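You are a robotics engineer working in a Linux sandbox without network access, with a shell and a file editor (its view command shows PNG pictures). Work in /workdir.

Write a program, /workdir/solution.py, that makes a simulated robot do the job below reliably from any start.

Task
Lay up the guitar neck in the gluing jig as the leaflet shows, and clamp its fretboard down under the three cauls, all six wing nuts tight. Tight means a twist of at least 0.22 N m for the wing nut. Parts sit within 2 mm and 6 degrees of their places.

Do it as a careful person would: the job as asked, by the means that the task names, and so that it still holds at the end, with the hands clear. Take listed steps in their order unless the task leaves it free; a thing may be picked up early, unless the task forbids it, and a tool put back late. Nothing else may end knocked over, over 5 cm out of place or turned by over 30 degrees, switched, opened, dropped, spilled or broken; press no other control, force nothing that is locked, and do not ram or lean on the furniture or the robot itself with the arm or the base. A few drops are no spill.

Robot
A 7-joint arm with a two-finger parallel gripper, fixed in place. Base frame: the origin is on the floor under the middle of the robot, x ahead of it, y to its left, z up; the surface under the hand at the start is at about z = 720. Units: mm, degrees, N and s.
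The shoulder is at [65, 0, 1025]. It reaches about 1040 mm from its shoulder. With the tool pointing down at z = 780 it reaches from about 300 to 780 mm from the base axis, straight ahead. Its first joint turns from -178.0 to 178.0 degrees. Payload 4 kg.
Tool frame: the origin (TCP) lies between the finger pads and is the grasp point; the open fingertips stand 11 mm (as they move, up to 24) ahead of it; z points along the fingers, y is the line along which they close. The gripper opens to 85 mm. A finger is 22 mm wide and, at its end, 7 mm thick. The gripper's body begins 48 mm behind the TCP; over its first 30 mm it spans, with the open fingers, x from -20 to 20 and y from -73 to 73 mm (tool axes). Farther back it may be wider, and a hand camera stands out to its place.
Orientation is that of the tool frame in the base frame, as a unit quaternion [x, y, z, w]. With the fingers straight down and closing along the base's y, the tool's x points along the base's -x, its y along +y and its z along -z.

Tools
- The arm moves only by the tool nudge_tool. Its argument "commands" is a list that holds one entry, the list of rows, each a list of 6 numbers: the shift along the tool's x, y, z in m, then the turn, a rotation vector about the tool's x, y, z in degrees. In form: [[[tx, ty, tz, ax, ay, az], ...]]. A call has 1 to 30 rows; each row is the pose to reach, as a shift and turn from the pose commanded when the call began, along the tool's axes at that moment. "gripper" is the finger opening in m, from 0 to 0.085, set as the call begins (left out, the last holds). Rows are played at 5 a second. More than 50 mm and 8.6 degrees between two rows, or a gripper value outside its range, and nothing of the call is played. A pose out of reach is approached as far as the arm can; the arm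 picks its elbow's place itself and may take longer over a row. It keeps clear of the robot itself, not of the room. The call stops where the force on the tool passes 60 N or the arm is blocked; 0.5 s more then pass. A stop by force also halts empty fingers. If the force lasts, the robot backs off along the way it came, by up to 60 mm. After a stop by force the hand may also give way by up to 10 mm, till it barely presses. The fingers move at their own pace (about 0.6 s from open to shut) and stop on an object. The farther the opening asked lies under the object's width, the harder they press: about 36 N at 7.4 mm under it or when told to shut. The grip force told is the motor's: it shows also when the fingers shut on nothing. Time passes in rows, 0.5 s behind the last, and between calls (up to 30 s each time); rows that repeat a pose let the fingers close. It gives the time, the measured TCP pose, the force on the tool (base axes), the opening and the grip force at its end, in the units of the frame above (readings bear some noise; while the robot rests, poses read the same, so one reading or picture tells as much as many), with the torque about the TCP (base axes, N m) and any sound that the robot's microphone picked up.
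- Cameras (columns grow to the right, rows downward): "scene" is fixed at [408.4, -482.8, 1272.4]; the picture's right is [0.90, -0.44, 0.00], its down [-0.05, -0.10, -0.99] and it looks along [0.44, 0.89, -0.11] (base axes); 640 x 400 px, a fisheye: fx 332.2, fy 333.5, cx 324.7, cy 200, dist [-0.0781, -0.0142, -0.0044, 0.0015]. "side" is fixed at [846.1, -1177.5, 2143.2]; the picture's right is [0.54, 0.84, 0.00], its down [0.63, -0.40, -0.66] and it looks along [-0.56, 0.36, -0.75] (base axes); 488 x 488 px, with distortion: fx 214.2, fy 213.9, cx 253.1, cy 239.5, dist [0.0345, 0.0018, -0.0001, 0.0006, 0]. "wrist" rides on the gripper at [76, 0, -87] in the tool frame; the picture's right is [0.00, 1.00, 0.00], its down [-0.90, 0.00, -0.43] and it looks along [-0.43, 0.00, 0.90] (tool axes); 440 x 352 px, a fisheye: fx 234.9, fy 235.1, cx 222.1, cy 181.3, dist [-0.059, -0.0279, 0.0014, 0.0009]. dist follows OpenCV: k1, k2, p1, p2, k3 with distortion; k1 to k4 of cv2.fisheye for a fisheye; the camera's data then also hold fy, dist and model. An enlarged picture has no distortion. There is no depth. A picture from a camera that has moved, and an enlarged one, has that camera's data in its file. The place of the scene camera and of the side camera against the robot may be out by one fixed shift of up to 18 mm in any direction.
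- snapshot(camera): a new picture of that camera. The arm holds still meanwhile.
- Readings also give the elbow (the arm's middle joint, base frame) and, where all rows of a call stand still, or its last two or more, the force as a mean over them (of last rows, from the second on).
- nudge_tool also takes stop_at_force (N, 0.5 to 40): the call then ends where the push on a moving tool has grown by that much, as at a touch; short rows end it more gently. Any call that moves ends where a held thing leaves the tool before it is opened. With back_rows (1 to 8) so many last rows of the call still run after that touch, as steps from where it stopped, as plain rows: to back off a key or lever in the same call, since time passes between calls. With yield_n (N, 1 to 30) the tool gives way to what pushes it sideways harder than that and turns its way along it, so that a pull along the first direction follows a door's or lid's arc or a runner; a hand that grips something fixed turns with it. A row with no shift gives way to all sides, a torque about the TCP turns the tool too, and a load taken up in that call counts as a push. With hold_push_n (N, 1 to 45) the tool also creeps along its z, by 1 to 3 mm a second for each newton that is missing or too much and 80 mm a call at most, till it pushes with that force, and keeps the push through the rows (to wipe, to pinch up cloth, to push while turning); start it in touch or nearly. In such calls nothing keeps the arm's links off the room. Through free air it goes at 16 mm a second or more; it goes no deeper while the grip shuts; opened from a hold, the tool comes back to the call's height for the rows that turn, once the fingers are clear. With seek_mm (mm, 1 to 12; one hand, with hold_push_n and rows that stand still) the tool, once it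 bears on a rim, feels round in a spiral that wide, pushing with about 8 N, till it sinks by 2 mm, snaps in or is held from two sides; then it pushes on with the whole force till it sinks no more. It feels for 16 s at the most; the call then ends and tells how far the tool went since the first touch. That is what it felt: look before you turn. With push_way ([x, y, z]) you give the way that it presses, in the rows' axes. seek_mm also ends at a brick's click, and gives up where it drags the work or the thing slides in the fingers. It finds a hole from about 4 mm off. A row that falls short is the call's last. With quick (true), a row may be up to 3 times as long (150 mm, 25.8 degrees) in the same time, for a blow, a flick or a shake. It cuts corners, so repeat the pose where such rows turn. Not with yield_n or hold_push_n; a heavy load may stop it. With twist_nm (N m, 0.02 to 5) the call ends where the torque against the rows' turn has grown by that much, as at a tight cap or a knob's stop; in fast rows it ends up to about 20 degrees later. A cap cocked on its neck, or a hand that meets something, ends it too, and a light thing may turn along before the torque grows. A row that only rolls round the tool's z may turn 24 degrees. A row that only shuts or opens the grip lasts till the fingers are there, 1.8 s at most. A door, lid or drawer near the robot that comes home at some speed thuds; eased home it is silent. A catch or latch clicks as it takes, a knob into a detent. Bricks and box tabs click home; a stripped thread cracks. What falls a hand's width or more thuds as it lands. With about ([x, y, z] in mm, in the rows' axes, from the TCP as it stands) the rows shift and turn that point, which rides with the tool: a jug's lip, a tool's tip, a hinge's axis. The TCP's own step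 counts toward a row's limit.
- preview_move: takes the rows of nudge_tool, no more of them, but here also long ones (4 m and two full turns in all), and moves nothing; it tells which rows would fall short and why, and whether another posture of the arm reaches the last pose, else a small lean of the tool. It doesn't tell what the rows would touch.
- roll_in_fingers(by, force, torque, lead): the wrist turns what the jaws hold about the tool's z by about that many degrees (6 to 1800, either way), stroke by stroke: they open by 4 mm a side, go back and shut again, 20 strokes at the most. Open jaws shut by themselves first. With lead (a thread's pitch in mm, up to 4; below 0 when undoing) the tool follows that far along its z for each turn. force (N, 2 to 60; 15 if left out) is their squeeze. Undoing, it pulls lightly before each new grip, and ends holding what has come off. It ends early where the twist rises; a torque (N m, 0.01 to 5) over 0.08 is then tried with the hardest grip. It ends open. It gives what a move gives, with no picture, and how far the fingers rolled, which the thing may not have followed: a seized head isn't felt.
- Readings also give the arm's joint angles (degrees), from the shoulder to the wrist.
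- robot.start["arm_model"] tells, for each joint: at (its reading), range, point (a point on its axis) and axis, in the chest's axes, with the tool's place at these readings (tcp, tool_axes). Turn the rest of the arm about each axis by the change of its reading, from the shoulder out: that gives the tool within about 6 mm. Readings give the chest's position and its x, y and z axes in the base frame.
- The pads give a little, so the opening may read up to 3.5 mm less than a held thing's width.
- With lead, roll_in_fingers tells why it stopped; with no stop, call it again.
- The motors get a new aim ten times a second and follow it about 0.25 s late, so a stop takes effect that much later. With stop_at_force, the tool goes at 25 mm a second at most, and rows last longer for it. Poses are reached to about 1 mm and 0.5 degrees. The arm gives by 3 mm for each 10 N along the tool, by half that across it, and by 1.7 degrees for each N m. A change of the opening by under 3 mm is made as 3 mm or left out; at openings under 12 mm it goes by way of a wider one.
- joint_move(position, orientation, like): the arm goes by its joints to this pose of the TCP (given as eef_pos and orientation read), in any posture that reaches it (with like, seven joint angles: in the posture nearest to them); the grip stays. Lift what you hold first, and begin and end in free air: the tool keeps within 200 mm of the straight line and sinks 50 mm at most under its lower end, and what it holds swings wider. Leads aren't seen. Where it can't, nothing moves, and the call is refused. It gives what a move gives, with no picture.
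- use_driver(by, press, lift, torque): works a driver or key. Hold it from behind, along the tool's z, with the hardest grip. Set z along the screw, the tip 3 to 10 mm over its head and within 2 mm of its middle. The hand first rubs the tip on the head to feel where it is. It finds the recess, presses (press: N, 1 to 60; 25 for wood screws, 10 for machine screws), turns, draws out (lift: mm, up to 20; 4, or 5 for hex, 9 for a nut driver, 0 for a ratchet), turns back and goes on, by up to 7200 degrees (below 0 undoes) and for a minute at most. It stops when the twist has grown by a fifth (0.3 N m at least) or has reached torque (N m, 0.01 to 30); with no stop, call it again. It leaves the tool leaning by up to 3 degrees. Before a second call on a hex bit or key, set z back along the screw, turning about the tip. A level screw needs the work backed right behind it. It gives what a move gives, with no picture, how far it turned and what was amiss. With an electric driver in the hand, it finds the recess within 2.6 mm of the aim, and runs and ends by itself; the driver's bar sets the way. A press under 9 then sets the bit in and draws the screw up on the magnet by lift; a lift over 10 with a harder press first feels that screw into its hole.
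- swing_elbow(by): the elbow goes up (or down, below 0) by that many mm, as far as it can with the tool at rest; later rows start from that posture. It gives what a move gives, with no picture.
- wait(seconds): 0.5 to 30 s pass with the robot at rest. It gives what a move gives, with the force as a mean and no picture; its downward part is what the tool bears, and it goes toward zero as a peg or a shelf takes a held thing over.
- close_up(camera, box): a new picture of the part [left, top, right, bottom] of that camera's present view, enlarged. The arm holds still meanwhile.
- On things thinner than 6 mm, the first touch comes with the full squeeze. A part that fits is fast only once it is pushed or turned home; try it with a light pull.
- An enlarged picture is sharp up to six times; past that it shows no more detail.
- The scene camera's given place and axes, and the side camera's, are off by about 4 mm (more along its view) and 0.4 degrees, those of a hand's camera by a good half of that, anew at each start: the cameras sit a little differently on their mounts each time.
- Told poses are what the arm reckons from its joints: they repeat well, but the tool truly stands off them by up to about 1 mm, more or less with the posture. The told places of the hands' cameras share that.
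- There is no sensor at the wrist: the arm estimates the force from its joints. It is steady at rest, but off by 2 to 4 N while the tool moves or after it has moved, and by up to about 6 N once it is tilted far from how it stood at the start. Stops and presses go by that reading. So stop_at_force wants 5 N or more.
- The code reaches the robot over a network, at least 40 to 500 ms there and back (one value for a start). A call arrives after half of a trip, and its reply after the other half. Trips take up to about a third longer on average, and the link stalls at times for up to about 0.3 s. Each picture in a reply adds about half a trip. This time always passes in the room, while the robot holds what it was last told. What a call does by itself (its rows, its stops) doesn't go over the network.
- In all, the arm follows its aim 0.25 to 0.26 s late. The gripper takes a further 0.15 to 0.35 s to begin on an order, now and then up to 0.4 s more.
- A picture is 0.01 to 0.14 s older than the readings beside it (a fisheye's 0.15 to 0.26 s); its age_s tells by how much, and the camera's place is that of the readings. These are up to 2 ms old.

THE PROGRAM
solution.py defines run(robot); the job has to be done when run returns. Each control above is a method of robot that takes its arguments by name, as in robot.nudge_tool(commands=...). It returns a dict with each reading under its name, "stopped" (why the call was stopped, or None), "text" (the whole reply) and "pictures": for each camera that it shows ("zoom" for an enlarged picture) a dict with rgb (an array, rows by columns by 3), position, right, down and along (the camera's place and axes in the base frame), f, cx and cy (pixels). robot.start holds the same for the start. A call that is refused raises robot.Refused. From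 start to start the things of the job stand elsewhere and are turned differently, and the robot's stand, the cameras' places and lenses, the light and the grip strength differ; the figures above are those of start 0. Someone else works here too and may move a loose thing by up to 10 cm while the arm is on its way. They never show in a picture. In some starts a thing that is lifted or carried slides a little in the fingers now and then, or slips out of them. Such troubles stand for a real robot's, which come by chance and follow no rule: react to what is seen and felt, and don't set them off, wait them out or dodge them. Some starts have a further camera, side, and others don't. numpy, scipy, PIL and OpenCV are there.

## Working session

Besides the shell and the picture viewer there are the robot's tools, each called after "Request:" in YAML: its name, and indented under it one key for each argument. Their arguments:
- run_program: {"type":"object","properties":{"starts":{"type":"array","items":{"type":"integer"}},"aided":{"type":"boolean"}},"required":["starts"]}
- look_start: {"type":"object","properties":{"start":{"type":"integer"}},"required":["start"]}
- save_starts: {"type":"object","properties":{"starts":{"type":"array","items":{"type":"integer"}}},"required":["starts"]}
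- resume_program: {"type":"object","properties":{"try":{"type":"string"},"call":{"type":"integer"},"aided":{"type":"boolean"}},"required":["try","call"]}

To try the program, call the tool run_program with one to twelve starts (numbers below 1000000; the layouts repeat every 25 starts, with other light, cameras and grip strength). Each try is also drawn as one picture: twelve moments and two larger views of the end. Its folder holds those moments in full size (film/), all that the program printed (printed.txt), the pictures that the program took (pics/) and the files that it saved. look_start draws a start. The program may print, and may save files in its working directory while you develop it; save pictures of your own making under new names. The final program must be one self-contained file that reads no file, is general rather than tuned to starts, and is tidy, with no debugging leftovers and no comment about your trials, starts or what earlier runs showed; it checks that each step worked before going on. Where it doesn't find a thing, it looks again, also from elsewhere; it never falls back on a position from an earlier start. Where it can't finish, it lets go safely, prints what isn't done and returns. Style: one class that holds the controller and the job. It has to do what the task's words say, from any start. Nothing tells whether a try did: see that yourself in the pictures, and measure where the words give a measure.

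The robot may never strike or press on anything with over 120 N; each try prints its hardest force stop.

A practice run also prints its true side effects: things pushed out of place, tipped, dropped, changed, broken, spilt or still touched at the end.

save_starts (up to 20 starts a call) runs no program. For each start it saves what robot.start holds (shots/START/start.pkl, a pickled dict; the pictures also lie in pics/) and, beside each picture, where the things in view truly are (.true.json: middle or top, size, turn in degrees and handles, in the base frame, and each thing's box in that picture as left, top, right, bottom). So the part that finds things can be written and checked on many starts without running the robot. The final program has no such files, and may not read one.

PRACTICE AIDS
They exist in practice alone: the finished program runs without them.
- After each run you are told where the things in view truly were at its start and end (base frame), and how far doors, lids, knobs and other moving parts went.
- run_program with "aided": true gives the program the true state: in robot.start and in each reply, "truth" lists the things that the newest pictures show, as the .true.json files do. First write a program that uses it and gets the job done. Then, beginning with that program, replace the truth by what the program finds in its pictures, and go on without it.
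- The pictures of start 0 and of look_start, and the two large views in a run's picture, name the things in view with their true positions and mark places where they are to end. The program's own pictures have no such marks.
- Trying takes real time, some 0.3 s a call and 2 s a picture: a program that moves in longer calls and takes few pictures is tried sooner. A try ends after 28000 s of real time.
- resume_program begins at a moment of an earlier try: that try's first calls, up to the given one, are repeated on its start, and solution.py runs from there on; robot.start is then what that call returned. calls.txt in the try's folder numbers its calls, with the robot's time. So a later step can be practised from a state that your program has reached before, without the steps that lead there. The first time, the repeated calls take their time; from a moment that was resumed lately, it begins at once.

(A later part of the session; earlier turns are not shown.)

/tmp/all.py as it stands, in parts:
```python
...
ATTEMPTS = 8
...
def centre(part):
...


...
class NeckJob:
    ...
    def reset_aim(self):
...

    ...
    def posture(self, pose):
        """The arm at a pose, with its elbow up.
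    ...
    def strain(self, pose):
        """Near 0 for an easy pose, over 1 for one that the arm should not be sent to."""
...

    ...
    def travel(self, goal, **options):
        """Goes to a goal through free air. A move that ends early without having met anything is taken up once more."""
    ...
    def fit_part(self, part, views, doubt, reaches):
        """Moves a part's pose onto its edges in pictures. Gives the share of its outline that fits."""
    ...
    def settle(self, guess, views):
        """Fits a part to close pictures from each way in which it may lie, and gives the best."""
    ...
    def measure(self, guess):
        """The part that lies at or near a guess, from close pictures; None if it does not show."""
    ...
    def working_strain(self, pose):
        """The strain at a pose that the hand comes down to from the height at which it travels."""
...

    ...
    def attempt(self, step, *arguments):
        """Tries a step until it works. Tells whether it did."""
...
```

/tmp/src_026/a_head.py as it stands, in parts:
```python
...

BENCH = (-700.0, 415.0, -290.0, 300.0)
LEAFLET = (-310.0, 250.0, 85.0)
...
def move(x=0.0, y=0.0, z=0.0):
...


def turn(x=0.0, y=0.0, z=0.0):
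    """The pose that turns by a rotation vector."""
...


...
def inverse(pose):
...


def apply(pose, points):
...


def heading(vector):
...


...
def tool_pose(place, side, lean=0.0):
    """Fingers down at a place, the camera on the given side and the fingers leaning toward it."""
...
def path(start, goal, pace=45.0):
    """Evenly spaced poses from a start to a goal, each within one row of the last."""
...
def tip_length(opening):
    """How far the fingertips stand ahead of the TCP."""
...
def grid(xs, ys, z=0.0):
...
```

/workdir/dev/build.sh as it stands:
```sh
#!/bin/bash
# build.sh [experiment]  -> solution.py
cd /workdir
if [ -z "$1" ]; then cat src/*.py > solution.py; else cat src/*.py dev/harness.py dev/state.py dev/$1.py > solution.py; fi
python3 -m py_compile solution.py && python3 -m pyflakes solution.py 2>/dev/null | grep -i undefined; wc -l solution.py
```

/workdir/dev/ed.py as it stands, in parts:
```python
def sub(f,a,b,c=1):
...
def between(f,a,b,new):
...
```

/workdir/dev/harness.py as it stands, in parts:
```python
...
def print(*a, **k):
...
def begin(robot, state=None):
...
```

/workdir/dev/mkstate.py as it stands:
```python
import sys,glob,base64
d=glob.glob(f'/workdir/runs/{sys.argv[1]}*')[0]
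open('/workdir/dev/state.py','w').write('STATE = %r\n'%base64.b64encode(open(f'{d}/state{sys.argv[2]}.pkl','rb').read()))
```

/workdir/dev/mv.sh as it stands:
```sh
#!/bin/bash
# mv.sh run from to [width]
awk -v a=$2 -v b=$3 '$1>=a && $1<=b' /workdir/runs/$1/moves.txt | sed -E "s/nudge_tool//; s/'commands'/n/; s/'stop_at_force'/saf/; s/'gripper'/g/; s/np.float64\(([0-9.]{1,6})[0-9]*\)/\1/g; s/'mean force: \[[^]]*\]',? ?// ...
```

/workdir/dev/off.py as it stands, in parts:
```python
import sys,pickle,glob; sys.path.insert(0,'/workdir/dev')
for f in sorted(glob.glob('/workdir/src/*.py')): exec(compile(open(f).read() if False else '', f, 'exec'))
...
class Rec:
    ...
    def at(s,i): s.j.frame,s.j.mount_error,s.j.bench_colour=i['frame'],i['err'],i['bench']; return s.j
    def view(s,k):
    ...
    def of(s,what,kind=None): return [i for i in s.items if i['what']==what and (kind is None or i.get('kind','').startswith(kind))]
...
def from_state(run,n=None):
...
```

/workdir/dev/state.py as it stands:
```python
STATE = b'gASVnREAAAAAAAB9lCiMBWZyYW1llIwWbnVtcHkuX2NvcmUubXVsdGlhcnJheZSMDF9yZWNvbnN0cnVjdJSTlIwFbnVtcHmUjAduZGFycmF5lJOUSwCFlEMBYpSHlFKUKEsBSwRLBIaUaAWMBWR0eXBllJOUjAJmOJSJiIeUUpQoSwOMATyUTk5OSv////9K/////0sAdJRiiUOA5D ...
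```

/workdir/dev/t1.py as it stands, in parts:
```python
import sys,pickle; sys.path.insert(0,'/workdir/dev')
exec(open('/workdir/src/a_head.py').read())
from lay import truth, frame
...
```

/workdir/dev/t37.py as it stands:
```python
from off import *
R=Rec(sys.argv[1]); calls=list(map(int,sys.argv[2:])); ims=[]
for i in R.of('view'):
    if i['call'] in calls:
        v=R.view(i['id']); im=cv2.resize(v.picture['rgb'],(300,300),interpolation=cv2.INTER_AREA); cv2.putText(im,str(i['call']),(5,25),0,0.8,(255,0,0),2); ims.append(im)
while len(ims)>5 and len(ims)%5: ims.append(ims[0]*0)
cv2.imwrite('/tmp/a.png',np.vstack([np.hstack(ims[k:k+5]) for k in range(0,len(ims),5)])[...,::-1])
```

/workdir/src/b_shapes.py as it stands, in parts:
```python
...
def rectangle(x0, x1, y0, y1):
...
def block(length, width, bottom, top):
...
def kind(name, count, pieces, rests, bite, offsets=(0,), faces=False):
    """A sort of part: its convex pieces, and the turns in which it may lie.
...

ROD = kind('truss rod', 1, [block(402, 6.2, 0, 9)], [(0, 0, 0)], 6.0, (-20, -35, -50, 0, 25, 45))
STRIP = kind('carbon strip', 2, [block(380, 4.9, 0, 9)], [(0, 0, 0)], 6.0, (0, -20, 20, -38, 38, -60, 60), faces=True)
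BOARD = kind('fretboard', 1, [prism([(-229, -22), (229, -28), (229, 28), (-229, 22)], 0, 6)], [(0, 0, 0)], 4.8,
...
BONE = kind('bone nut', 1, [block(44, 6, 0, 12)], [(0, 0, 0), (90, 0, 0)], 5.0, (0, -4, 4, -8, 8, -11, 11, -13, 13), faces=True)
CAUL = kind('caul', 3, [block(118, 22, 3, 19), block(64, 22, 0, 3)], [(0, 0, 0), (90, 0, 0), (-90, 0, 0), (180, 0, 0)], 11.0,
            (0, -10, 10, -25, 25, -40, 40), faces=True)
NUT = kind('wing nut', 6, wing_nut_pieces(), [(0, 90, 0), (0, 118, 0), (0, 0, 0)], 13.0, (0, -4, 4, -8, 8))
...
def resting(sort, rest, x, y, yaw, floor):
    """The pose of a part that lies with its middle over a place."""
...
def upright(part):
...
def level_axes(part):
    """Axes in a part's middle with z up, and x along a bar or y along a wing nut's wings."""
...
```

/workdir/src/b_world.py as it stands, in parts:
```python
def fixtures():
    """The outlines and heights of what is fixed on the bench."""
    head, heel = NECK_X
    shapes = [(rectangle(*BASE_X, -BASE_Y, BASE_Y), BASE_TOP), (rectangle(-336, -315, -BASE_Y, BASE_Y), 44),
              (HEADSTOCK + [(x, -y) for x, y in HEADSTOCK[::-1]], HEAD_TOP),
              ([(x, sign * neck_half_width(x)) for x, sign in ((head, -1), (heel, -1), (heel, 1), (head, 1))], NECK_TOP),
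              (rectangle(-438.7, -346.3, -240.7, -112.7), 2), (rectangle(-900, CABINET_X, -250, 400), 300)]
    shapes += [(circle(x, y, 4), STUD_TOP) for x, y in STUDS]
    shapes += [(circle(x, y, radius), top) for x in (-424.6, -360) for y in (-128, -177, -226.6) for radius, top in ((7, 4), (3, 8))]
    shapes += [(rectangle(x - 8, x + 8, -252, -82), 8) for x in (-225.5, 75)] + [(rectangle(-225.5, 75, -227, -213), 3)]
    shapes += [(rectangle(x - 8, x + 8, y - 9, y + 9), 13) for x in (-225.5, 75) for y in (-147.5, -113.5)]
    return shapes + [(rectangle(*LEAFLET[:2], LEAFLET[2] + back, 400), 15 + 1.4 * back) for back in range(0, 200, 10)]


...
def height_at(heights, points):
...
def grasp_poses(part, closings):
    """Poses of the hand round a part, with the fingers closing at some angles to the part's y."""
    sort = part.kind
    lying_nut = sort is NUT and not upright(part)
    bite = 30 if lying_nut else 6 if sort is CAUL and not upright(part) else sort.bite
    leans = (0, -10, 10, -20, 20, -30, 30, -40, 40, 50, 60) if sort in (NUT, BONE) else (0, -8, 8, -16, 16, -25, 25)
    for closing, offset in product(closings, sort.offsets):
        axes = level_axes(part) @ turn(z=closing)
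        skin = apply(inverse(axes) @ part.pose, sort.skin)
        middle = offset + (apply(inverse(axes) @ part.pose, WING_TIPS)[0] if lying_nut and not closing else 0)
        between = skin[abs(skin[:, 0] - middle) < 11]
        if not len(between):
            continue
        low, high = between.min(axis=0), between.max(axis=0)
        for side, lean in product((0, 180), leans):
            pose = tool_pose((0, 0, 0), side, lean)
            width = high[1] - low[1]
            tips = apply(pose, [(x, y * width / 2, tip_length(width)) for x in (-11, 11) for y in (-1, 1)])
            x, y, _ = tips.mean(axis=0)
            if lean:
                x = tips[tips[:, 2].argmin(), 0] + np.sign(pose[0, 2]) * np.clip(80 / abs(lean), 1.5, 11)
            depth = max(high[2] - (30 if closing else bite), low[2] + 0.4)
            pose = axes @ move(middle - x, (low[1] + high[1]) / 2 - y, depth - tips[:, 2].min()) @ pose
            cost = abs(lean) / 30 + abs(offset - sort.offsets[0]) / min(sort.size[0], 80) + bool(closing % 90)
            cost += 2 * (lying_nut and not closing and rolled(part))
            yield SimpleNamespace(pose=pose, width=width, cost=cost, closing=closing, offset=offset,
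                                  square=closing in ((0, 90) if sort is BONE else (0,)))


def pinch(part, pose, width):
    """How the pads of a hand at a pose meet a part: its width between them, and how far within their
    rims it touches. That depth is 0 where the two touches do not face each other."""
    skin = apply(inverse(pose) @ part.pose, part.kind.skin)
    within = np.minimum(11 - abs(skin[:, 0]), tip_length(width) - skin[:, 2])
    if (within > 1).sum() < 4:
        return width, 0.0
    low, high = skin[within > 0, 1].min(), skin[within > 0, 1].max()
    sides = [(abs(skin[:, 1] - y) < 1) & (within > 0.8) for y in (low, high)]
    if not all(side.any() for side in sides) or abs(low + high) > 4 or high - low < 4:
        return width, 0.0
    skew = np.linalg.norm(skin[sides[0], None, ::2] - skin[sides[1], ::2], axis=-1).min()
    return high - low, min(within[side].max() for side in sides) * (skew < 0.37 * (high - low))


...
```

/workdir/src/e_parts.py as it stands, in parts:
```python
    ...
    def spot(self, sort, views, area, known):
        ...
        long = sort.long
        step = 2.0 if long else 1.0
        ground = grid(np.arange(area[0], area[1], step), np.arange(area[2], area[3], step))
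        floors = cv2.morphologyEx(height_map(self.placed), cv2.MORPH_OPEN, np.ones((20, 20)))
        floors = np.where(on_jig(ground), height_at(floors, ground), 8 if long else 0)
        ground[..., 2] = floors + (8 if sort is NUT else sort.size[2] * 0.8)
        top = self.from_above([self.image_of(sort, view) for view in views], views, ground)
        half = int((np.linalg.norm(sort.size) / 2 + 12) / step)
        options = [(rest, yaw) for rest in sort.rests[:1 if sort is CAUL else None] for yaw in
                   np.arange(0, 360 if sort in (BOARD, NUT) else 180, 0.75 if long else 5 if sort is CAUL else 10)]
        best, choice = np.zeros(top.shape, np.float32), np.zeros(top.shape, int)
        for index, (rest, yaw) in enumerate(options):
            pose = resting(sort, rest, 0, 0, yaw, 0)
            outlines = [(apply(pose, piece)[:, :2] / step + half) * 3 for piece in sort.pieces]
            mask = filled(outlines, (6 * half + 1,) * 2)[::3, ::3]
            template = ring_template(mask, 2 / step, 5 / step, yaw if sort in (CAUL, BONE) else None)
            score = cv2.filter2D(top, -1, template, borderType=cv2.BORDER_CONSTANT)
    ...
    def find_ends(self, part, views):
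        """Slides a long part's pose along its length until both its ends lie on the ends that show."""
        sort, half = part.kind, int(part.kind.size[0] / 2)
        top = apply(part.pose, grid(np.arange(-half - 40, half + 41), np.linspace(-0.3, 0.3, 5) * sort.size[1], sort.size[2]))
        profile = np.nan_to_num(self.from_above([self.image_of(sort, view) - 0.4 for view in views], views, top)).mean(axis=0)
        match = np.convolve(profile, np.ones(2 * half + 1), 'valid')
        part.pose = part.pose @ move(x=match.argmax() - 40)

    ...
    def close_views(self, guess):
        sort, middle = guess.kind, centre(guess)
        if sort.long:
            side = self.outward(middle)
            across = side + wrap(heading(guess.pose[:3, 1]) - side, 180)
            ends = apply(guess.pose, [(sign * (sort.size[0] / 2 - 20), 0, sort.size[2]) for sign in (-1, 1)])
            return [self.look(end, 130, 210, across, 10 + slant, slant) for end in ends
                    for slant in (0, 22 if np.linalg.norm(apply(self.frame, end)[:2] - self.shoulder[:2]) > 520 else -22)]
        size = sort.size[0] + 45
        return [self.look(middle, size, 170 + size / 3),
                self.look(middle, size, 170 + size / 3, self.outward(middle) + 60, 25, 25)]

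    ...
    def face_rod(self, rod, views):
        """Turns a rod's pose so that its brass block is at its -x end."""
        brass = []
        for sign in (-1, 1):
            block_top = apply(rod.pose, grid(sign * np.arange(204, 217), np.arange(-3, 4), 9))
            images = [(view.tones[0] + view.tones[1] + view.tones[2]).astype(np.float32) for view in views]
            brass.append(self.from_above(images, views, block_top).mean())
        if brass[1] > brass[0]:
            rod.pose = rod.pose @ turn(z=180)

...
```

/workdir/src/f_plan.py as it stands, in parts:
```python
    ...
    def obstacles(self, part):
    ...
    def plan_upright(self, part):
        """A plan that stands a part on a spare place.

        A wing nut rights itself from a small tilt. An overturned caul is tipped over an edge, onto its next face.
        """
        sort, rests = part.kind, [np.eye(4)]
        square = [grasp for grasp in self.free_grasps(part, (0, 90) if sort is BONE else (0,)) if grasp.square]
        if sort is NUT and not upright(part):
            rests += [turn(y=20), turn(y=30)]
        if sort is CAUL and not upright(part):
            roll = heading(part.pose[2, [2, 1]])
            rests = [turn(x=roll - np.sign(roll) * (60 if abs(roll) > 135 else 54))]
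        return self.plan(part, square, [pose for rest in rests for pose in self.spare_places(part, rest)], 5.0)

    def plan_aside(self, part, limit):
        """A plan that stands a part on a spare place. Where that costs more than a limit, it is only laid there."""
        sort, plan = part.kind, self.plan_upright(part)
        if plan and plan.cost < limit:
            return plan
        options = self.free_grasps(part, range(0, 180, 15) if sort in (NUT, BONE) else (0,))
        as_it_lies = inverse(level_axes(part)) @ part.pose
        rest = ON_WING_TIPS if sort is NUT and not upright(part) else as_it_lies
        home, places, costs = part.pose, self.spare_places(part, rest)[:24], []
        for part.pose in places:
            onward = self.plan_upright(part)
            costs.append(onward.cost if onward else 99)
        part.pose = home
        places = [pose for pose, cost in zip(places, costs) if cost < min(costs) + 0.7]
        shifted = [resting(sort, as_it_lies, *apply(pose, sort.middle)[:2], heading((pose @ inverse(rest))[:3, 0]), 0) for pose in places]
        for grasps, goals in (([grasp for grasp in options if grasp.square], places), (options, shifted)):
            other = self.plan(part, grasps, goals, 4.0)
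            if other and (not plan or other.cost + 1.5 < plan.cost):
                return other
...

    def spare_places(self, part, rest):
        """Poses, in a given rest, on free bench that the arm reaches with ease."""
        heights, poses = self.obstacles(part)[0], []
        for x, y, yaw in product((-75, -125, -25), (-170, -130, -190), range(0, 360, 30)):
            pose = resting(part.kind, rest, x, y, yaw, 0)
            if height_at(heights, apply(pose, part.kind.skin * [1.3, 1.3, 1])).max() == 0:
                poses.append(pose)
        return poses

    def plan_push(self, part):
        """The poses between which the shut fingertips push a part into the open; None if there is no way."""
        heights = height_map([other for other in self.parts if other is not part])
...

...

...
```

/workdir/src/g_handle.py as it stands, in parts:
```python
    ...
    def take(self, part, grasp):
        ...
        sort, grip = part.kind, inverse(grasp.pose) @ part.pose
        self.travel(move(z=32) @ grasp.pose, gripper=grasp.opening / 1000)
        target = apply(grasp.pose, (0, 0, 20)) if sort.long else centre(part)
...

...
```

View /tmp/a.png

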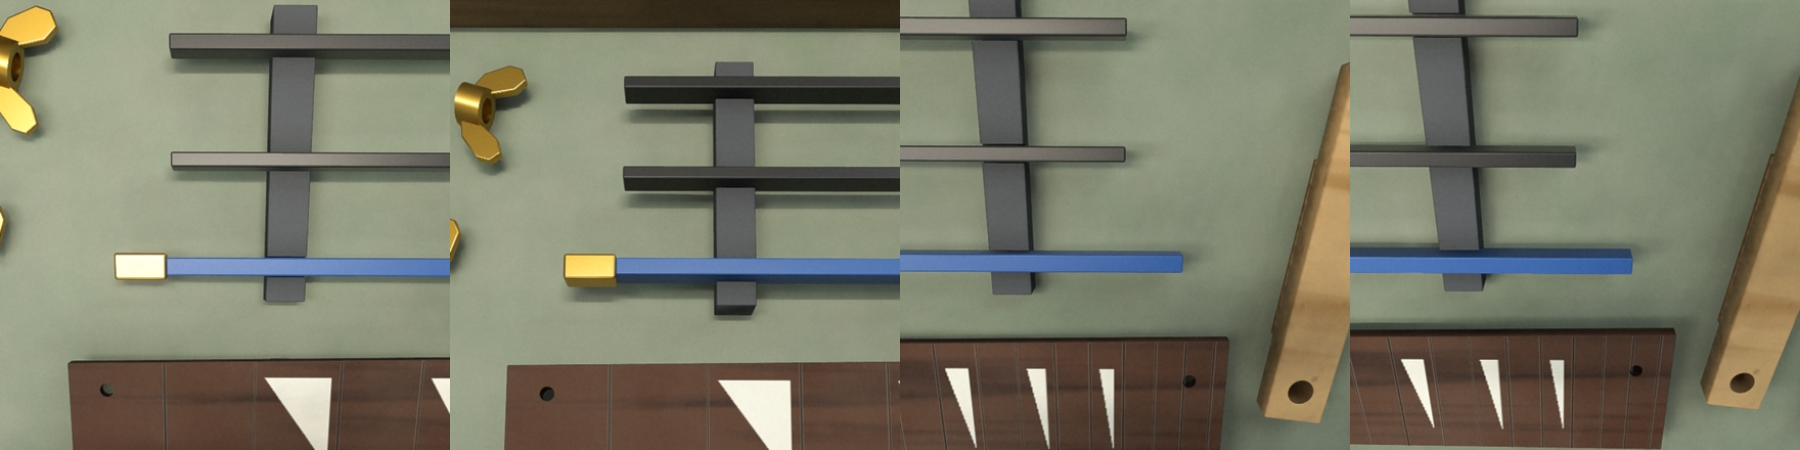

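```bash
cd /workdir/dev; cat > /tmp/e.py <<'EOF'
import sys; sys.path.insert(0,'/workdir/dev')
from ed import *
sub('b_shapes.py',"[block(402, 6.2, 0, 9)], [(0, 0, 0)],","[block(402, 6.2, 0, 9)], [(0, 0, 0), (90, 0, 0)],")
sub('b_shapes.py',"[block(380, 4.9, 0, 9)], [(0, 0, 0)], 6.0, (0, -20, 20, -38, 38, -60, 60), faces=True)","[block(380, 4.9, 0, 9)], [(0, 0, 0), (90, 0, 0)], 6.0, (0, -20, 20, -38, 38, -60, 60),\n             faces=True)")
sub('e_parts.py',"sort.rests[:1 if sort is CAUL else None]","sort.rests[:None if sort in (NUT, BONE) else 1]")
sub('e_parts.py',"heading(guess.pose[:3, 1]) - side, 180)","heading(guess.pose[:3, 0]) + 90 - side, 180)")
sub('e_parts.py',"np.linspace(-0.3, 0.3, 5) * sort.size[1], sort.size[2]))","np.linspace(-0.3, 0.3, 5) * sort.size[1], sort.middle[2]))")
sub('e_parts.py',"        top = apply(part.pose, grid(np.arange(-half - 40","        core = apply(part.pose, grid(np.arange(-half - 40")
sub('e_parts.py',"for view in views], views, top)).mean(axis=0)","for view in views], views, core)).mean(axis=0)")
sub('e_parts.py',"block_top = apply(rod.pose, grid(sign * np.arange(204, 217), np.arange(-3, 4), 9))","beyond = apply(rod.pose, grid(sign * np.arange(204, 217), np.arange(-3, 4), ROD.middle[2]))")
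sub('e_parts.py',"views, block_top).mean()","views, beyond).mean()")
sub('b_world.py','''def pinch(part, pose, width):''','''def diagonal_grasps(bar):
    """Poses of the hand, rolled to one side, that pinch a bar which lies flat by two opposite edges."""
    _, thick, high = bar.kind.size
    width, roll = np.hypot(thick, high), heading((high, thick)) + 3
    for offset, side, sign in product(bar.kind.offsets[:3], (0, 180), (-1, 1)):
        pose = level_axes(bar) @ tool_pose((offset, 0, 0), side) @ turn(x=sign * roll) @ move(z=3.5 - tip_length(width))
        yield SimpleNamespace(pose=pose, width=width, cost=1 + abs(offset) / 80, closing=0, offset=offset, square=True)


def pinch(part, pose, width):''')
sub('b_world.py','''    leans = (0, -10, 10,''','''    if sort.long and not upright(part):
        yield from diagonal_grasps(part)
    leans = (0, -10, 10,''')
sub('f_plan.py','''        if sort is CAUL and not upright(part):
            roll = heading(part.pose[2, [2, 1]])
            rests = [turn(x=roll - np.sign(roll) * (60 if abs(roll) > 135 else 54))]
''','''        if sort is CAUL and not upright(part):
            roll = heading(part.pose[2, [2, 1]])
            rests = [turn(x=roll - np.sign(roll) * (60 if abs(roll) > 135 else 54))]
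        if sort.long and not upright(part):
            rests = [turn(x=roll) for roll in (12, -12, 168, -168)]
''')
sub('f_plan.py',"A wing nut rights itself from a small tilt.","A wing nut or a bar rights itself from a small tilt.")
between('f_plan.py','    def spare_places(self','    def plan_push','''    def spare_places(self, part, rest):
        """Free places that the arm reaches with ease, as poses in a given rest: on the bench, or on the rack for a long part."""
        heights, poses = self.obstacles(part)[0], []
        places = product((-75, -125, -25), (-170, -130, -190), range(0, 360, 30), [0])
        for x, y, yaw, floor in product([-75], RIDGES_Y, (0, 180), [RACK_TOP]) if part.kind.long else places:
            pose = resting(part.kind, rest, x, y, yaw, floor)
            if height_at(heights, apply(pose, part.kind.skin * (1 if floor else [1.3, 1.3, 1]))).max() <= floor:
                poses.append(pose)
        return poses

''')
sub('f_plan.py','''        shifted = [resting(sort, as_it_lies, *apply(pose, sort.middle)[:2], heading((pose @ inverse(rest))[:3, 0]), 0) for pose in places]
''','''        shifted = [resting(sort, as_it_lies, *apply(pose, sort.middle)[:2], heading((pose @ inverse(rest))[:3, 0]), 0)
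                   for pose in places if not sort.long]
''')
sub('b_shapes.py',"(rectangle(x - 8, x + 8, y - 9, y + 9), 13) for x in (-225.5, 75) for y in (-147.5, -113.5)]","(rectangle(x - 8, x + 8, y - 9, y + 9), RACK_TOP) for x in (-225.5, 75) for y in RIDGES_Y]")
sub('a_head.py',"BENCH = (-700.0","RACK_TOP, RIDGES_Y = 13.0, (-147.5, -113.5)\nBENCH = (-700.0")
sub('g_handle.py',"        self.travel(move(z=32) @ grasp.pose, gripper=grasp.opening / 1000)","        back = grasp.pose[2, :3] * [32, 0, 32]\n        self.travel(grasp.pose @ move(*back), gripper=grasp.opening / 1000)")
EOF
python3 /tmp/e.py; cat > t44.py <<'EOF'
from off import *
import time
for run in sorted(glob.glob('/workdir/runs/036_start*')):
    run=run.split('/')[-1]
    ns=sorted(int(f.split('state')[-1][:-4]) for f in glob.glob(f'/workdir/runs/{run}/state*.pkl'))
    j=from_state(run,ns[1]); S=[p for p in j.parts if p.kind is STRIP]; out=[]
    for other in (None,-96,-130):
      for y in (-113.5,-147.5):
        p=SimpleNamespace(kind=STRIP,pose=resting(STRIP,turn(x=90),-75,y,0,13),placed=False)
        j.parts=[q for q in j.parts if q.kind is not STRIP]+[p]+([SimpleNamespace(kind=STRIP,pose=move(-75,other,8),placed=False)] if other else [])
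        pl=j.plan_upright(p)
        out.append('-' if not pl else f'{pl.cost:.1f}({pl.grasp.pose[1,2]:+.1f}>{(pl.goal@inverse(p.pose)@pl.grasp.pose)[1,2]:+.1f})')
    print(run,apply(inverse(j.frame),j.shoulder).round(),*out)
EOF
time python3 t44.py
```

```text
Traceback (most recent call last):
  File "/tmp/e.py", line 50, in <module>
    sub('b_shapes.py',"(rectangle(x - 8, x + 8, y - 9, y + 9), 13) for x in (-225.5, 75) for y in (-147.5, -113.5)]","(rectangle(x - 8, x + 8, y - 9, y + 9), RACK_TOP) for x in (-225.5, 75) for y in RIDGES_Y]")
    ~~~^^^^^^^^^^^^^^^^^^^^^^^^^^^^^^^^^^^^^^^^^^^^^^^^^^^^^^^^^^^^^^^^^^^^^^^^^^^^^^^^^^^^^^^^^^^^^^^^^^^^^^^^^^^^^^^^^^^^^^^^^^^^^^^^^^^^^^^^^^^^^^^^^^^^^^^^^^^^^^^^^^^^^^^^^^^^^^^^^^^^^^^^^^^^^^^^^^^^^^^^^^^
  File "/workdir/dev/ed.py", line 3, in sub
    s=open(f).read(); assert a in s,(f,a); open(f,'w').write(s.replace(a,b,c))
                             ^^^^^^
AssertionError: ('/workdir/src/b_shapes.py', '(rectangle(x - 8, x + 8, y - 9, y + 9), 13) for x in (-225.5, 75) for y in (-147.5, -113.5)]')
Traceback (most recent call last):
  File "/workdir/dev/t44.py", line 11, in <module>
    pl=j.plan_upright(p)
  File "/tmp/all.py", line 1204, in plan_upright
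    return self.plan(part, square, [pose for rest in rests for pose in self.spare_places(part, rest)], 5.0)
                                                                       ~~~~~~~~~~~~~~~~~^^^^^^^^^^^^
  File "/tmp/all.py", line 1232, in spare_places
    for x, y, yaw, floor in product([-75], RIDGES_Y, (0, 180), [RACK_TOP]) if part.kind.long else places:
                                           ^^^^^^^^
NameError: name 'RIDGES_Y' is not defined

real	0m0.790s
user	0m0.864s
sys	0m0.092s
```

```bash
cd /workdir/dev; cat > /tmp/e2.py <<'EOF'
import sys; sys.path.insert(0,'/workdir/dev')
from ed import *
sub('b_world.py',"(rectangle(x - 8, x + 8, y - 9, y + 9), 13) for x in (-225.5, 75) for y in (-147.5, -113.5)]","(rectangle(x - 8, x + 8, y - 9, y + 9), RACK_TOP) for x in (-225.5, 75) for y in RIDGES_Y]")
sub('a_head.py',"BENCH = (-700.0","RACK_TOP, RIDGES_Y = 13.0, (-147.5, -113.5)\nBENCH = (-700.0")
sub('g_handle.py',"        self.travel(move(z=32) @ grasp.pose, gripper=grasp.opening / 1000)","        back = grasp.pose[2, :3] * [32, 0, 32]\n        self.travel(grasp.pose @ move(*back), gripper=grasp.opening / 1000)")
EOF
python3 /tmp/e2.py; time python3 t44.py
```

```text
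036_start50 [   2. -595.  305.] - - - - - -
036_start51 [   2. -645.  305.] - - - - - -
036_start52 [  51. -595.  305.] - - - - - -
036_start53 [ 108. -577.  306.] - - - - - -
036_start54 [   1. -528.  305.] 2.7(-0.5>-0.7) 2.7(-0.5>-0.7) - 2.9(-0.5>-0.7) - -
036_start55 [-198. -652.  305.] - - - - - -
036_start56 [   0. -603.  305.] - - - - - -
036_start57 [-251. -604.  305.] - - - - - -
036_start58 [  57. -576.  305.] - - - - - -
036_start59 [ 110. -578.  305.] - - - - - -
036_start60 [  53. -647.  306.] - - - - - -
036_start61 [  60. -582.  304.] - - - - - -
real	0m25.574s
user	0m22.162s
sys	0m3.097s
```

```bash
cd /workdir/dev; cat > /tmp/t.py <<'EOF'
import sys; sys.path.insert(0,'/workdir/dev')
from off import *
for run in ('036_start52','036_start51','036_start54','036_start55'):
    j=from_state(run); print(run, j.links)
    for y in (-113.5,-147.5,-230):
      for roll in (-45,-32,32,45):
        o=[]
        for side in (0,180):
            pose=move(-75,y,17)@turn(x=roll)@tool_pose((0,0,0),side)@move(z=-20)
            o.append(f'{j.strain(pose):.2f} {j.working_strain(pose):.2f} {j.posture(pose).round().astype(int)}')
        print(y,roll,pose[1,2].round(1),*o)
EOF
python3 /tmp/t.py
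```

```text
036_start52 [420.75 314.37 309.5 ]
-113.5 -45 -0.7 1.39 1.70 [ 728   87   55   14    8  120 -101] 1.39 1.70 [728  87  55  14   8 120  79]
-113.5 -32 -0.5 0.55 0.56 [668  70  56  30   6  92 -99] 0.55 0.56 [668  70  56  30   6  92  81]
-113.5 32 0.5 1.40 1.40 [ 332   44   67   83 -152   25   96] 1.40 1.40 [ 332   44   67   83 -152   25  -84]
-113.5 45 0.7 1.46 1.46 [ 284   53   72  100 -157   54   84] 1.46 1.46 [ 284   53   72  100 -157   54  -96]
-147.5 -45 -0.7 0.79 1.13 [ 694   78   55   27    8  107 -100] 0.79 1.13 [694  78  55  27   8 107  80]
-147.5 -32 -0.5 0.28 0.30 [635  65  56  36   6  85 -99] 0.28 0.30 [635  65  56  36   6  85  81]
-147.5 32 0.5 1.42 1.42 [ 301   44   70   88 -154   30   92] 1.42 1.42 [ 301   44   70   88 -154   30  -88]
-147.5 45 0.7 1.56 1.56 [ 255   54   75  107 -156   60   80] 1.56 1.56 [ 255   54   75  107 -156   60 -100]
-230 -45 -0.7 0.11 0.39 [614  67  57  45   8  90 -98] 0.11 0.39 [614  67  57  45   8  90  82]
-230 -32 -0.5 0.00 0.00 [554  57  58  50   7  72 -99] 0.00 0.00 [554  57  58  50   7  72  81]
-230 32 0.5 1.89 1.89 [ 229   45   78  103 -155   43   80] 1.89 1.89 [ 229   45   78  103 -155   43 -100]
-230 45 0.7 2.37 2.37 [ 191   62   89  127 -150   75   64] 2.37 2.37 [ 191   62   89  127 -150   75 -116]
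036_start51 [420.74 314.49 309.5 ]
-113.5 -45 -0.7 1.85 2.16 [771  94  51   4   5 131 -98] 1.85 2.16 [771  94  51   4   5 131  82]
-113.5 -32 -0.5 0.90 1.06 [711  78  51  18   3 104 -96] 0.90 1.06 [711  78  51  18   3 104  84]
-113.5 32 0.5 1.51 1.51 [ 366   45   57   77 -161   20   98] 1.51 1.51 [ 366   45   57   77 -161   20  -82]
-113.5 45 0.7 1.58 1.58 [ 313   52   59   94 -167   49   89] 1.58 1.58 [ 313   52   59   94 -167   49  -91]
-147.5 -45 -0.7 1.84 2.16 [737  94  51   4   6 130 -98] 1.84 2.16 [737  94  51   4   6 130  82]
-147.5 -32 -0.5 0.62 0.63 [677  71  52  27   4  94 -96] 0.62 0.63 [677  71  52  27   4  94  84]
-147.5 32 0.5 1.54 1.54 [ 332   44   58   83 -163   25   94] 1.54 1.54 [ 332   44   58   83 -163   25  -86]
-147.5 45 0.7 1.58 1.58 [ 281   53   61  101 -166   56   86] 1.58 1.58 [ 281   53   61  101 -166   56  -94]
-230 -45 -0.7 0.45 0.75 [655  72  52  36   5  98 -95] 0.45 0.75 [655  72  52  36   5  98  85]
-230 -32 -0.5 0.00 0.00 [595  60  52  43   4  78 -95] 0.00 0.00 [595  60  52  43   4  78  85]
-230 32 0.5 1.59 1.59 [ 253   44   63   97 -165   39   86] 1.59 1.59 [ 253   44   63   97 -165   39  -94]
-230 45 0.7 2.18 2.18 [ 205   60   68  122 -164   75   78] 2.18 2.18 [ 205   60   68  122 -164   75 -102]
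036_start54 [420.87 314.45 309.5 ]
-113.5 -45 -0.7 0.44 0.74 [654  72   7  37   5  98 -95] 0.44 0.74 [654  72   7  37   5  98  85]
-113.5 -32 -0.5 0.00 0.00 [594  60   7  44   4  78 -95] 0.00 0.00 [594  60   7  44   4  78  85]
-113.5 32 0.5 1.61 1.61 [ 252   44   18   97 -165   39   86] 1.61 1.61 [ 252   44   18   97 -165   39  -94]
-113.5 45 0.7 2.20 2.20 [ 204   60   23  122 -164   76   78] 2.20 2.20 [ 204   60   23  122 -164   76 -102]
-147.5 -45 -0.7 0.17 0.46 [620  68   7  43   5  91 -95] 0.17 0.46 [620  68   7  43   5  91  85]
-147.5 -32 -0.5 0.00 0.00 [560  57   8  49   4  73 -95] 0.00 0.00 [560  57   8  49   4  73  85]
-147.5 32 0.5 2.01 2.01 [ 219   45   20  105 -165   46   83] 2.01 2.01 [ 219   45   20  105 -165   46  -97]
-147.5 45 0.7 2.57 2.57 [ 175   66   27  134 -161   86   71] 2.57 2.57 [ 175   66   27  134 -161   86 -109]
-230 -45 -0.7 0.00 0.00 [539  60   8  57   6  78 -95] 0.00 0.00 [539  60   8  57   6  78  85]
-230 -32 -0.5 0.00 0.00 [478  51   9  61   6  61 -95] 0.00 0.00 [478  51   9  61   6  61  85]
-230 32 0.5 2.94 2.94 [ 145   58   32  132 -163   71   68] 2.94 2.94 [ 145   58   32  132 -163   71 -112]
-230 45 0.7 3.32 3.32 [ 114  101   50  185 -141  121   28] 3.32 3.32 [ 114  101   50  185 -141  121 -152]
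036_start55 [420.75 314.38 309.5 ]
-113.5 -45 -0.7 1.83 2.13 [783  94  36   4  -8 130 -78] 1.83 2.13 [783  94  36   4  -8 130 102]
-113.5 -32 -0.5 1.00 1.35 [724  82  35  12  -5 109 -80] 1.00 1.35 [724  82  35  12  -5 109 100]
-113.5 32 0.5 1.33 1.33 [384  46  26  75 147  18  74] 1.33 1.33 [ 384   46   26   75  147   18 -106]
-113.5 45 0.7 1.48 1.48 [334  52  23  90 158  45  90] 1.48 1.48 [334  52  23  90 158  45 -90]
-147.5 -45 -0.7 1.82 2.14 [750  94  35   4  -9 130 -78] 1.82 2.14 [750  94  35   4  -9 130 102]
-147.5 -32 -0.5 0.73 0.75 [690  73  35  24  -5  97 -81] 0.73 0.75 [690  73  35  24  -5  97  99]
-147.5 32 0.5 1.39 1.39 [352  44  24  79 151  22  80] 1.39 1.39 [ 352   44   24   79  151   22 -100]
-147.5 45 0.7 1.47 1.47 [303  52  21  96 158  51  93] 1.47 1.47 [303  52  21  96 158  51 -87]
-230 -45 -0.7 0.56 0.86 [669  74  34  33  -8 101 -81] 0.56 0.86 [669  74  34  33  -8 101  99]
-230 -32 -0.5 0.07 0.09 [609  62  33  41  -6  81 -81] 0.07 0.09 [609  62  33  41  -6  81  99]
-230 32 0.5 1.44 1.44 [277  43  18  92 155  34  92] 1.44 1.44 [277  43  18  92 155  34 -88]
-230 45 0.7 1.85 1.85 [232  56  12 113 155  65 104] 1.85 1.85 [232  56  12 113 155  65 -76]
```

```bash
cd /workdir/dev; cat > /tmp/e2.py <<'EOF'
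import sys; sys.path.insert(0,'/workdir/dev')
from ed import *
between('f_plan.py','    def spare_places(self','    def plan_push','''    def spare_places(self, part, rest):
        """Free places that the arm reaches with ease, as poses in a given rest: on the bench, or on the rack for a long part."""
        heights, poses = self.obstacles(part)[0], []
        places, floor = product((-75, -125, -25), (-170, -130, -190), range(0, 360, 30)), 0
        if part.kind.long:
            rack = [(y, 0) for y in RIDGES_Y] + [(-178, -10.5), (-178, 10.5)]
            places, floor = [(-75, y, yaw + flip) for y, yaw in rack for flip in (0, 180)], RACK_TOP + 1.5
        for x, y, yaw in places:
            pose = resting(part.kind, rest, x, y, yaw, floor)
            if height_at(heights, apply(pose, part.kind.skin * (1 if floor else [1.3, 1.3, 1]))).max() <= floor:
                poses.append(pose)
        return poses

''')
sub('f_plan.py',"for roll in (12, -12, 168, -168)]","for roll in (14, -14, 166, -166)]")
sub('b_world.py','''    _, thick, high = bar.kind.size
    width, roll = np.hypot(thick, high), heading((high, thick)) + 3
    for offset, side, sign in product(bar.kind.offsets[:3], (0, 180), (-1, 1)):
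        pose = level_axes(bar) @ tool_pose((offset, 0, 0), side) @ turn(x=sign * roll) @''','''    width = np.linalg.norm(bar.kind.size[1:])
    for offset, side, roll in product(bar.kind.offsets[:3], (0, 180), (-35, 35)):
        pose = level_axes(bar) @ tool_pose((offset, 0, 0), side) @ turn(x=roll) @''')
EOF
python3 /tmp/e2.py; cat > t44.py <<'EOF'
from off import *
import time
for run in sorted(glob.glob('/workdir/runs/036_start*')):
    run=run.split('/')[-1]
    ns=sorted(int(f.split('state')[-1][:-4]) for f in glob.glob(f'/workdir/runs/{run}/state*.pkl'))
    j=from_state(run,ns[1]); S=[p for p in j.parts if p.kind is STRIP]; out=[]
    for other in (None,-130):
      for y,yaw in ((-147.5,0),(-178,10.5),(-178,-10.5)):
        p=SimpleNamespace(kind=STRIP,pose=resting(STRIP,turn(x=90),-75,y,yaw,13),placed=False)
        j.parts=[q for q in j.parts if q.kind is not STRIP]+[p]+([SimpleNamespace(kind=STRIP,pose=move(-75,other,8),placed=False)] if other else [])
        pl=j.plan_upright(p)
        out.append('-' if not pl else f'{pl.cost:.1f}({pl.grasp.opening-pl.grasp.width:.0f} {pl.goal[1,3]:.0f})')
    print(run,apply(inverse(j.frame),j.shoulder).round(),*out)
EOF
time python3 t44.py
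```

```text
036_start50 [   2. -595.  305.] 2.7(14 -179) 2.6(14 -179) 2.6(14 -179) - 2.6(14 -179) 2.7(14 -179)
036_start51 [   2. -645.  305.] 3.9(14 -179) 3.5(14 -179) 3.4(14 -179) - 3.6(14 -179) 3.5(14 -179)
036_start52 [  51. -595.  305.] 2.7(14 -179) 2.6(14 -179) 2.6(14 -179) - 2.7(14 -179) 2.7(14 -179)
036_start53 [ 108. -577.  306.] 2.6(14 -179) 2.5(14 -179) 2.5(14 -179) - 2.6(14 -179) 2.6(14 -179)
036_start54 [   1. -528.  305.] 2.4(14 -179) 2.4(14 -179) 2.4(14 -179) - 2.4(14 -179) 2.5(14 -179)
036_start55 [-198. -652.  305.] - 3.7(14 -179) 3.8(14 -179) - 3.7(14 -179) 3.9(14 -179)
036_start56 [   0. -603.  305.] 2.8(14 -179) 2.7(14 -179) 2.7(14 -179) - 2.7(14 -179) 2.7(14 -179)
036_start57 [-251. -604.  305.] 3.0(14 -179) 2.8(14 -179) 2.8(14 -179) - 2.8(14 -179) 2.9(14 -179)
036_start58 [  57. -576.  305.] 2.5(14 -179) 2.5(14 -179) 2.5(14 -179) - 2.5(14 -179) 2.6(14 -179)
036_start59 [ 110. -578.  305.] 2.6(14 -179) 2.5(14 -179) 2.5(14 -179) - 2.6(14 -179) 2.6(14 -179)
036_start60 [  53. -647.  306.] 4.2(14 -179) 3.7(14 -179) 3.5(14 -179) - 3.8(14 -179) 3.6(14 -179)
036_start61 [  60. -582.  304.] 2.6(14 -179) 2.5(14 -179) 2.5(14 -179) - 2.6(14 -179) 2.6(14 -179)
real	0m30.450s
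user	0m27.139s
sys	0m3.044s
```

```bash
cd /workdir/dev; cat > exp_h.py <<'EOF'
def run(robot):
    spy, job, say = begin(robot, STATE); job.reset_aim(); measure = job.measure
    def m(guess):
        r = measure(guess)
        print('DONE', [(apply(inverse(job.frame), t['centre']).round().astype(int).tolist(), t['tilt']) for t in spy.truth if 'strip' in t['name']], r and upright(r)); return r
    job.measure = m
    global ATTEMPTS; ATTEMPTS = 2
    try:
        print('DONE', job.attempt(job.lay_bar, STRIP, 10, -14)); say('strip')
    except Exception: traceback.print_exc(file=__import__('sys').stdout)
EOF
python3 mkstate.py 036_start52 160; ./build.sh exp_h
```

```text
1805 solution.py
```

Request:
resume_program:
  try: "036_start52"
  call: 160
  aided: true

```text
start 52: the program ran to its end; ended at 536 s after 74 calls; force stops 0; side effects: none; picture: runs/039_start52/film.png
truly, at the start (base frame, mm): truss rod middle [281.0, 394.0, 733.0], turned -45.0 degrees; carbon strip middle [305.0, 418.0, 733.0], turned -45.0 degrees; carbon strip middle [329.0, 442.0, 733.0], turned -45.0 degrees; slotted fretboard middle [241.0, 354.0, 731.0], turned -45.0 degrees; bone nut middle [542.0, 137.0, 726.0], turned 142.0 degrees; cork-faced caul middle [466.0, 209.0, 729.0], turned 128.0 degrees; cork-faced caul middle [494.0, 166.0, 729.0], turned -50.0 degrees; cork-faced caul middle [735.0, 275.0, 729.0], turned -99.0 degrees; wing nut middle [-79.0, 738.0, 727.0], turned 168.0 degrees; wing nut middle [155.0, 609.0, 727.0], turned 28.0 degrees; wing nut middle [129.0, 668.0, 727.0], turned 2.0 degrees; wing nut middle [98.0, 588.0, 727.0], turned 153.0 degrees; wing nut middle [-14.0, 702.0, 727.0], turned -148.0 degrees; wing nut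 middle [89.0, 763.0, 727.0], turned -99.0 degrees
truly, at the end (base frame, mm): truss rod middle [447.0, 459.0, 755.0], turned -45.0 degrees; carbon strip middle [467.0, 459.0, 755.0], turned -45.0 degrees; carbon strip middle [447.0, 440.0, 755.0], turned -45.0 degrees; slotted fretboard middle [241.0, 354.0, 731.0], turned -45.0 degrees; bone nut middle [542.0, 137.0, 726.0], turned 142.0 degrees; cork-faced caul middle [466.0, 209.0, 729.0], turned 128.0 degrees; cork-faced caul middle [494.0, 166.0, 729.0], turned -50.0 degrees; cork-faced caul middle [735.0, 275.0, 729.0], turned -99.0 degrees; wing nut middle [98.0, 588.0, 727.0], turned 153.0 degrees; leaflet middle [565.0, 616.0, 853.0], turned -46.0 degrees
[8] DONE [([10, 13, 36], 0), ([-73, -99, 15], 63)] False
[26] DONE [([10, 13, 36], 0), ([-75, -111, 15], 90)] False
[30] the fingers did not shut on the carbon strip.
[56] DONE [([10, 13, 36], 0), ([-75, -122, 18], 180)] True
[74] DONE True
```

```bash
cd /workdir/dev; grep -v "^$" ../runs/039_start52/log.txt | head -40; ./mv.sh 039_start52 9 33 170 | grep -v "g: 0.085"; python3 t37.py 039_start52 10 20 28 50 58
```

```text
  [8] settle carbon strip at [-72.8 -97.1  10.5] tilt 90 share 0.78 score 0.70
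DONE [([10, 13, 36], 0), ([-73, -99, 15], 63)] False
  [26] settle carbon strip at [ -75.2 -110.1   13.7] tilt 90 share 0.89 score 0.72
DONE [([10, 13, 36], 0), ([-75, -111, 15], 90)] False
Trouble: the fingers did not shut on the carbon strip.
  [56] settle carbon strip at [ -75.3 -121.2   16.5] tilt 0 share 0.90 score 0.61
DONE [([10, 13, 36], 0), ([-75, -122, 18], 180)] True
   along 4 0.16
   short 0.26 bite 5.8 pitch 1.1
   feel [39.9 40. ]
DONE True
== strip call 74 t=535.8
9 391.2  {n: 16,g: 0.0230} p [-72.8,-97.2,65.2] F [0.0,2.5,1.0] T [-0.4,-0.08,0.09] gap 23.1 0.1 [59,45,1,91,-1,44,-103]
11 394.1  {n: 6,saf: 12} p [-72.6,-96.6,33.3] F [-0.3,1.0,2.4] T [-0.17,-0.22,0.12] gap 23.1 0.1 [59,48,1,92,-1,40,-102]
12 395.7  {n: 1,g: 0.0} p [-72.8,-98.0,33.2] F [-2.1,-1.4,3.0] T [-0.1,-0.18,0.06] gap 10.1 44.0 [59,48,1,92,-1,40,-102]
13 397.2  {n: 4} p [-72.4,-97.0,58.1] F [-0.2,0.9,0.2] T [-0.24,-0.27,-0.03] gap 10.1 44.0 [59,46,1,91,-1,43,-102]
14 398.4  {n: 2} p [-75.0,-109.1,59.3] F [1.3,1.9,1.4] T [-0.32,0.05,0.09] gap 10.1 43.9 [60,45,1,94,-2,41,-103]
15 401.1  {n: 10,saf: 18.0} p [-74.8,-109.6,37.6] F [-0.1,1.8,1.3] T [-0.35,-0.08,0.07] gap 10.1 43.9 [59,47,0,94,0,39,-104]
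16 402.2  {n: 2} p [-74.8,-109.4,37.8] F [0.0,2.0,1.3] T [-0.38,-0.05,0.06] gap 10.1 43.7 [59,47,0,94,0,39,-104]
17 403.6  {n: 1,g: 0.0221} p [-74.8,-109.4,37.7] F [-0.5,2.2,1.9] T [-0.44,-0.13,0.13] gap 22.0 0.0 [59,47,0,94,0,39,-104]
18 405.1  {n: 4} p [-74.6,-109.1,73.2] F [-0.7,1.2,-0.5] T [-0.25,-0.18,0.04] gap 22.0 0.1 [59,43,0,93,0,43,-103]
27 424.5  {n: 16,g: 0.0182} p [-75.5,-83.2,54.1] F [-1.1,1.3,1.8] T [-0.24,-0.45,0.28] gap 17.8 0.0 [55,76,-1,34,-5,106,-100]
29 427.2  {n: 6,saf: 12} p [-75.7,-96.8,32.8] F [-1.0,0.9,2.8] T [-0.14,-0.42,0.3] gap 17.8 0.0 [55,74,-1,40,-5,100,-99]
30 428.6  {n: 1,g: 0.0001} p [-75.8,-96.7,32.9] F [-0.2,0.6,2.5] T [-0.16,-0.38,0.16] gap 0.0 33.4 [55,74,-1,40,-5,100,-99]
31 429.9  {n: 1,g: 0.01} p [-75.9,-96.8,32.9] F [0.0,0.4,2.4] T [-0.14,-0.37,0.13] gap 10.1 0.1 [55,74,-1,40,-5,100,-99]
32 431.7  {n: 5} p [-75.5,-96.1,73.1] F [-0.2,0.0,2.0] T [-0.16,-0.17,0.14] gap 10.1 0.1 [55,71,-1,40,-5,103,-100]
```

View /tmp/a.png

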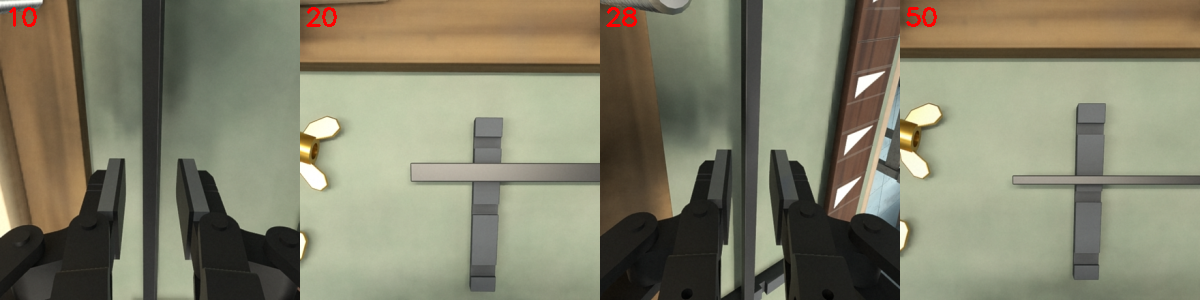

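```bash
cd /workdir/dev; cat > /tmp/t.py <<'EOF'
import sys; sys.path.insert(0,'/workdir/dev')
import off
from off import *
R=Rec('039_start52')
for faces in (True,False):
    STRIP.faces=faces
    for s in R.of('settle')[:2]:
        j=R.at(s); V=[R.view(k) for k in s['views']]; STRIP.rests=[turn(90)]
        p=j.settle(SimpleNamespace(kind=STRIP,pose=s['pose']),V); print(faces,s['call'],centre(p),round(p.share,2),round(p.score,2))
    for s in R.of('fit')[:4]:
        j=R.at(s); V=[R.view(k) for k in s['views']]; p=SimpleNamespace(kind=STRIP,pose=s['pose']); c=centre(p)
        sh=j.fit_part(p,V,*s['args']); print('  ',s['call'],c,centre(p),round(sh,2))
EOF
python3 /tmp/t.py
```

```text
True 8 [-72.78 -97.09  10.45] 0.78 0.7
True 26 [ -75.17 -110.13   13.68] 0.89 0.72
   8 [-72.78 -97.09  10.45] [-72.79 -97.08  10.45] 0.79
   10 [-72.79 -97.08  10.45] [-72.79 -97.14  10.45] 0.98
   26 [ -75.17 -110.13   15.45] [ -75.33 -110.29   15.45] 0.67
   28 [ -75.33 -110.29   15.45] [ -75.34 -108.77   15.45] 0.93
False 8 [-72.77 -97.09  14.14] 0.79 0.67
False 26 [ -75.53 -110.25   15.95] 0.67 0.64
   8 [-72.78 -97.09  10.45] [-72.81 -97.05  10.45] 0.57
   10 [-72.79 -97.08  10.45] [-72.79 -97.14  10.45] 0.98
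   26 [ -75.17 -110.13   15.45] [ -75.22 -110.28   15.45] 0.61
   28 [ -75.33 -110.29   15.45] [ -75.33 -110.54   15.45] 0.92
```

```bash
cd /workdir/dev; sed -i 's/move(z=3.5 - tip_length(width))/move(z=5.5 - tip_length(width))/' ../src/b_world.py; ./build.sh exp_h
```

```text
1805 solution.py
```

Request:
resume_program:
  try: "036_start52"
  call: 160
  aided: true

```text
start 52: the program ran to its end; ended at 546 s after 81 calls; force stops 0; side effects: neck carbon1 is still touched; picture: runs/040_start52/film.png
truly, at the start (base frame, mm): truss rod middle [281.0, 394.0, 733.0], turned -45.0 degrees; carbon strip middle [305.0, 418.0, 733.0], turned -45.0 degrees; carbon strip middle [329.0, 442.0, 733.0], turned -45.0 degrees; slotted fretboard middle [241.0, 354.0, 731.0], turned -45.0 degrees; bone nut middle [542.0, 137.0, 726.0], turned 142.0 degrees; cork-faced caul middle [466.0, 209.0, 729.0], turned 128.0 degrees; cork-faced caul middle [494.0, 166.0, 729.0], turned -50.0 degrees; cork-faced caul middle [735.0, 275.0, 729.0], turned -99.0 degrees; wing nut middle [-79.0, 738.0, 727.0], turned 168.0 degrees; wing nut middle [155.0, 609.0, 727.0], turned 28.0 degrees; wing nut middle [129.0, 668.0, 727.0], turned 2.0 degrees; wing nut middle [98.0, 588.0, 727.0], turned 153.0 degrees; wing nut middle [-14.0, 702.0, 727.0], turned -148.0 degrees; wing nut middle [89.0, 763.0, 727.0], turned -99.0 degrees
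truly, at the end (base frame, mm): truss rod middle [447.0, 459.0, 755.0], turned -45.0 degrees; carbon strip middle [467.0, 459.0, 755.0], turned -45.0 degrees; carbon strip middle [274.0, 387.0, 738.0], turned 125.0 degrees; slotted fretboard middle [241.0, 354.0, 731.0], turned -45.0 degrees; bone nut middle [542.0, 137.0, 726.0], turned 142.0 degrees; cork-faced caul middle [466.0, 209.0, 729.0], turned 128.0 degrees; cork-faced caul middle [494.0, 166.0, 729.0], turned -50.0 degrees; cork-faced caul middle [735.0, 275.0, 729.0], turned -99.0 degrees; leaflet middle [565.0, 616.0, 853.0], turned -46.0 degrees
[8] DONE [([10, 13, 36], 0), ([-73, -99, 15], 63)] False
[27] DONE [([10, 13, 36], 0), ([-75, -145, 15], 90)] False
[31] the fingers did not shut on the carbon strip.
[58] DONE [([10, 13, 36], 0), ([-76, -143, 15], 90)] False
[77] DONE [([10, 13, 36], 0), ([-75, -177, 17], 88)] False
[81] the fingers did not shut on the carbon strip.
[81] DONE False
```

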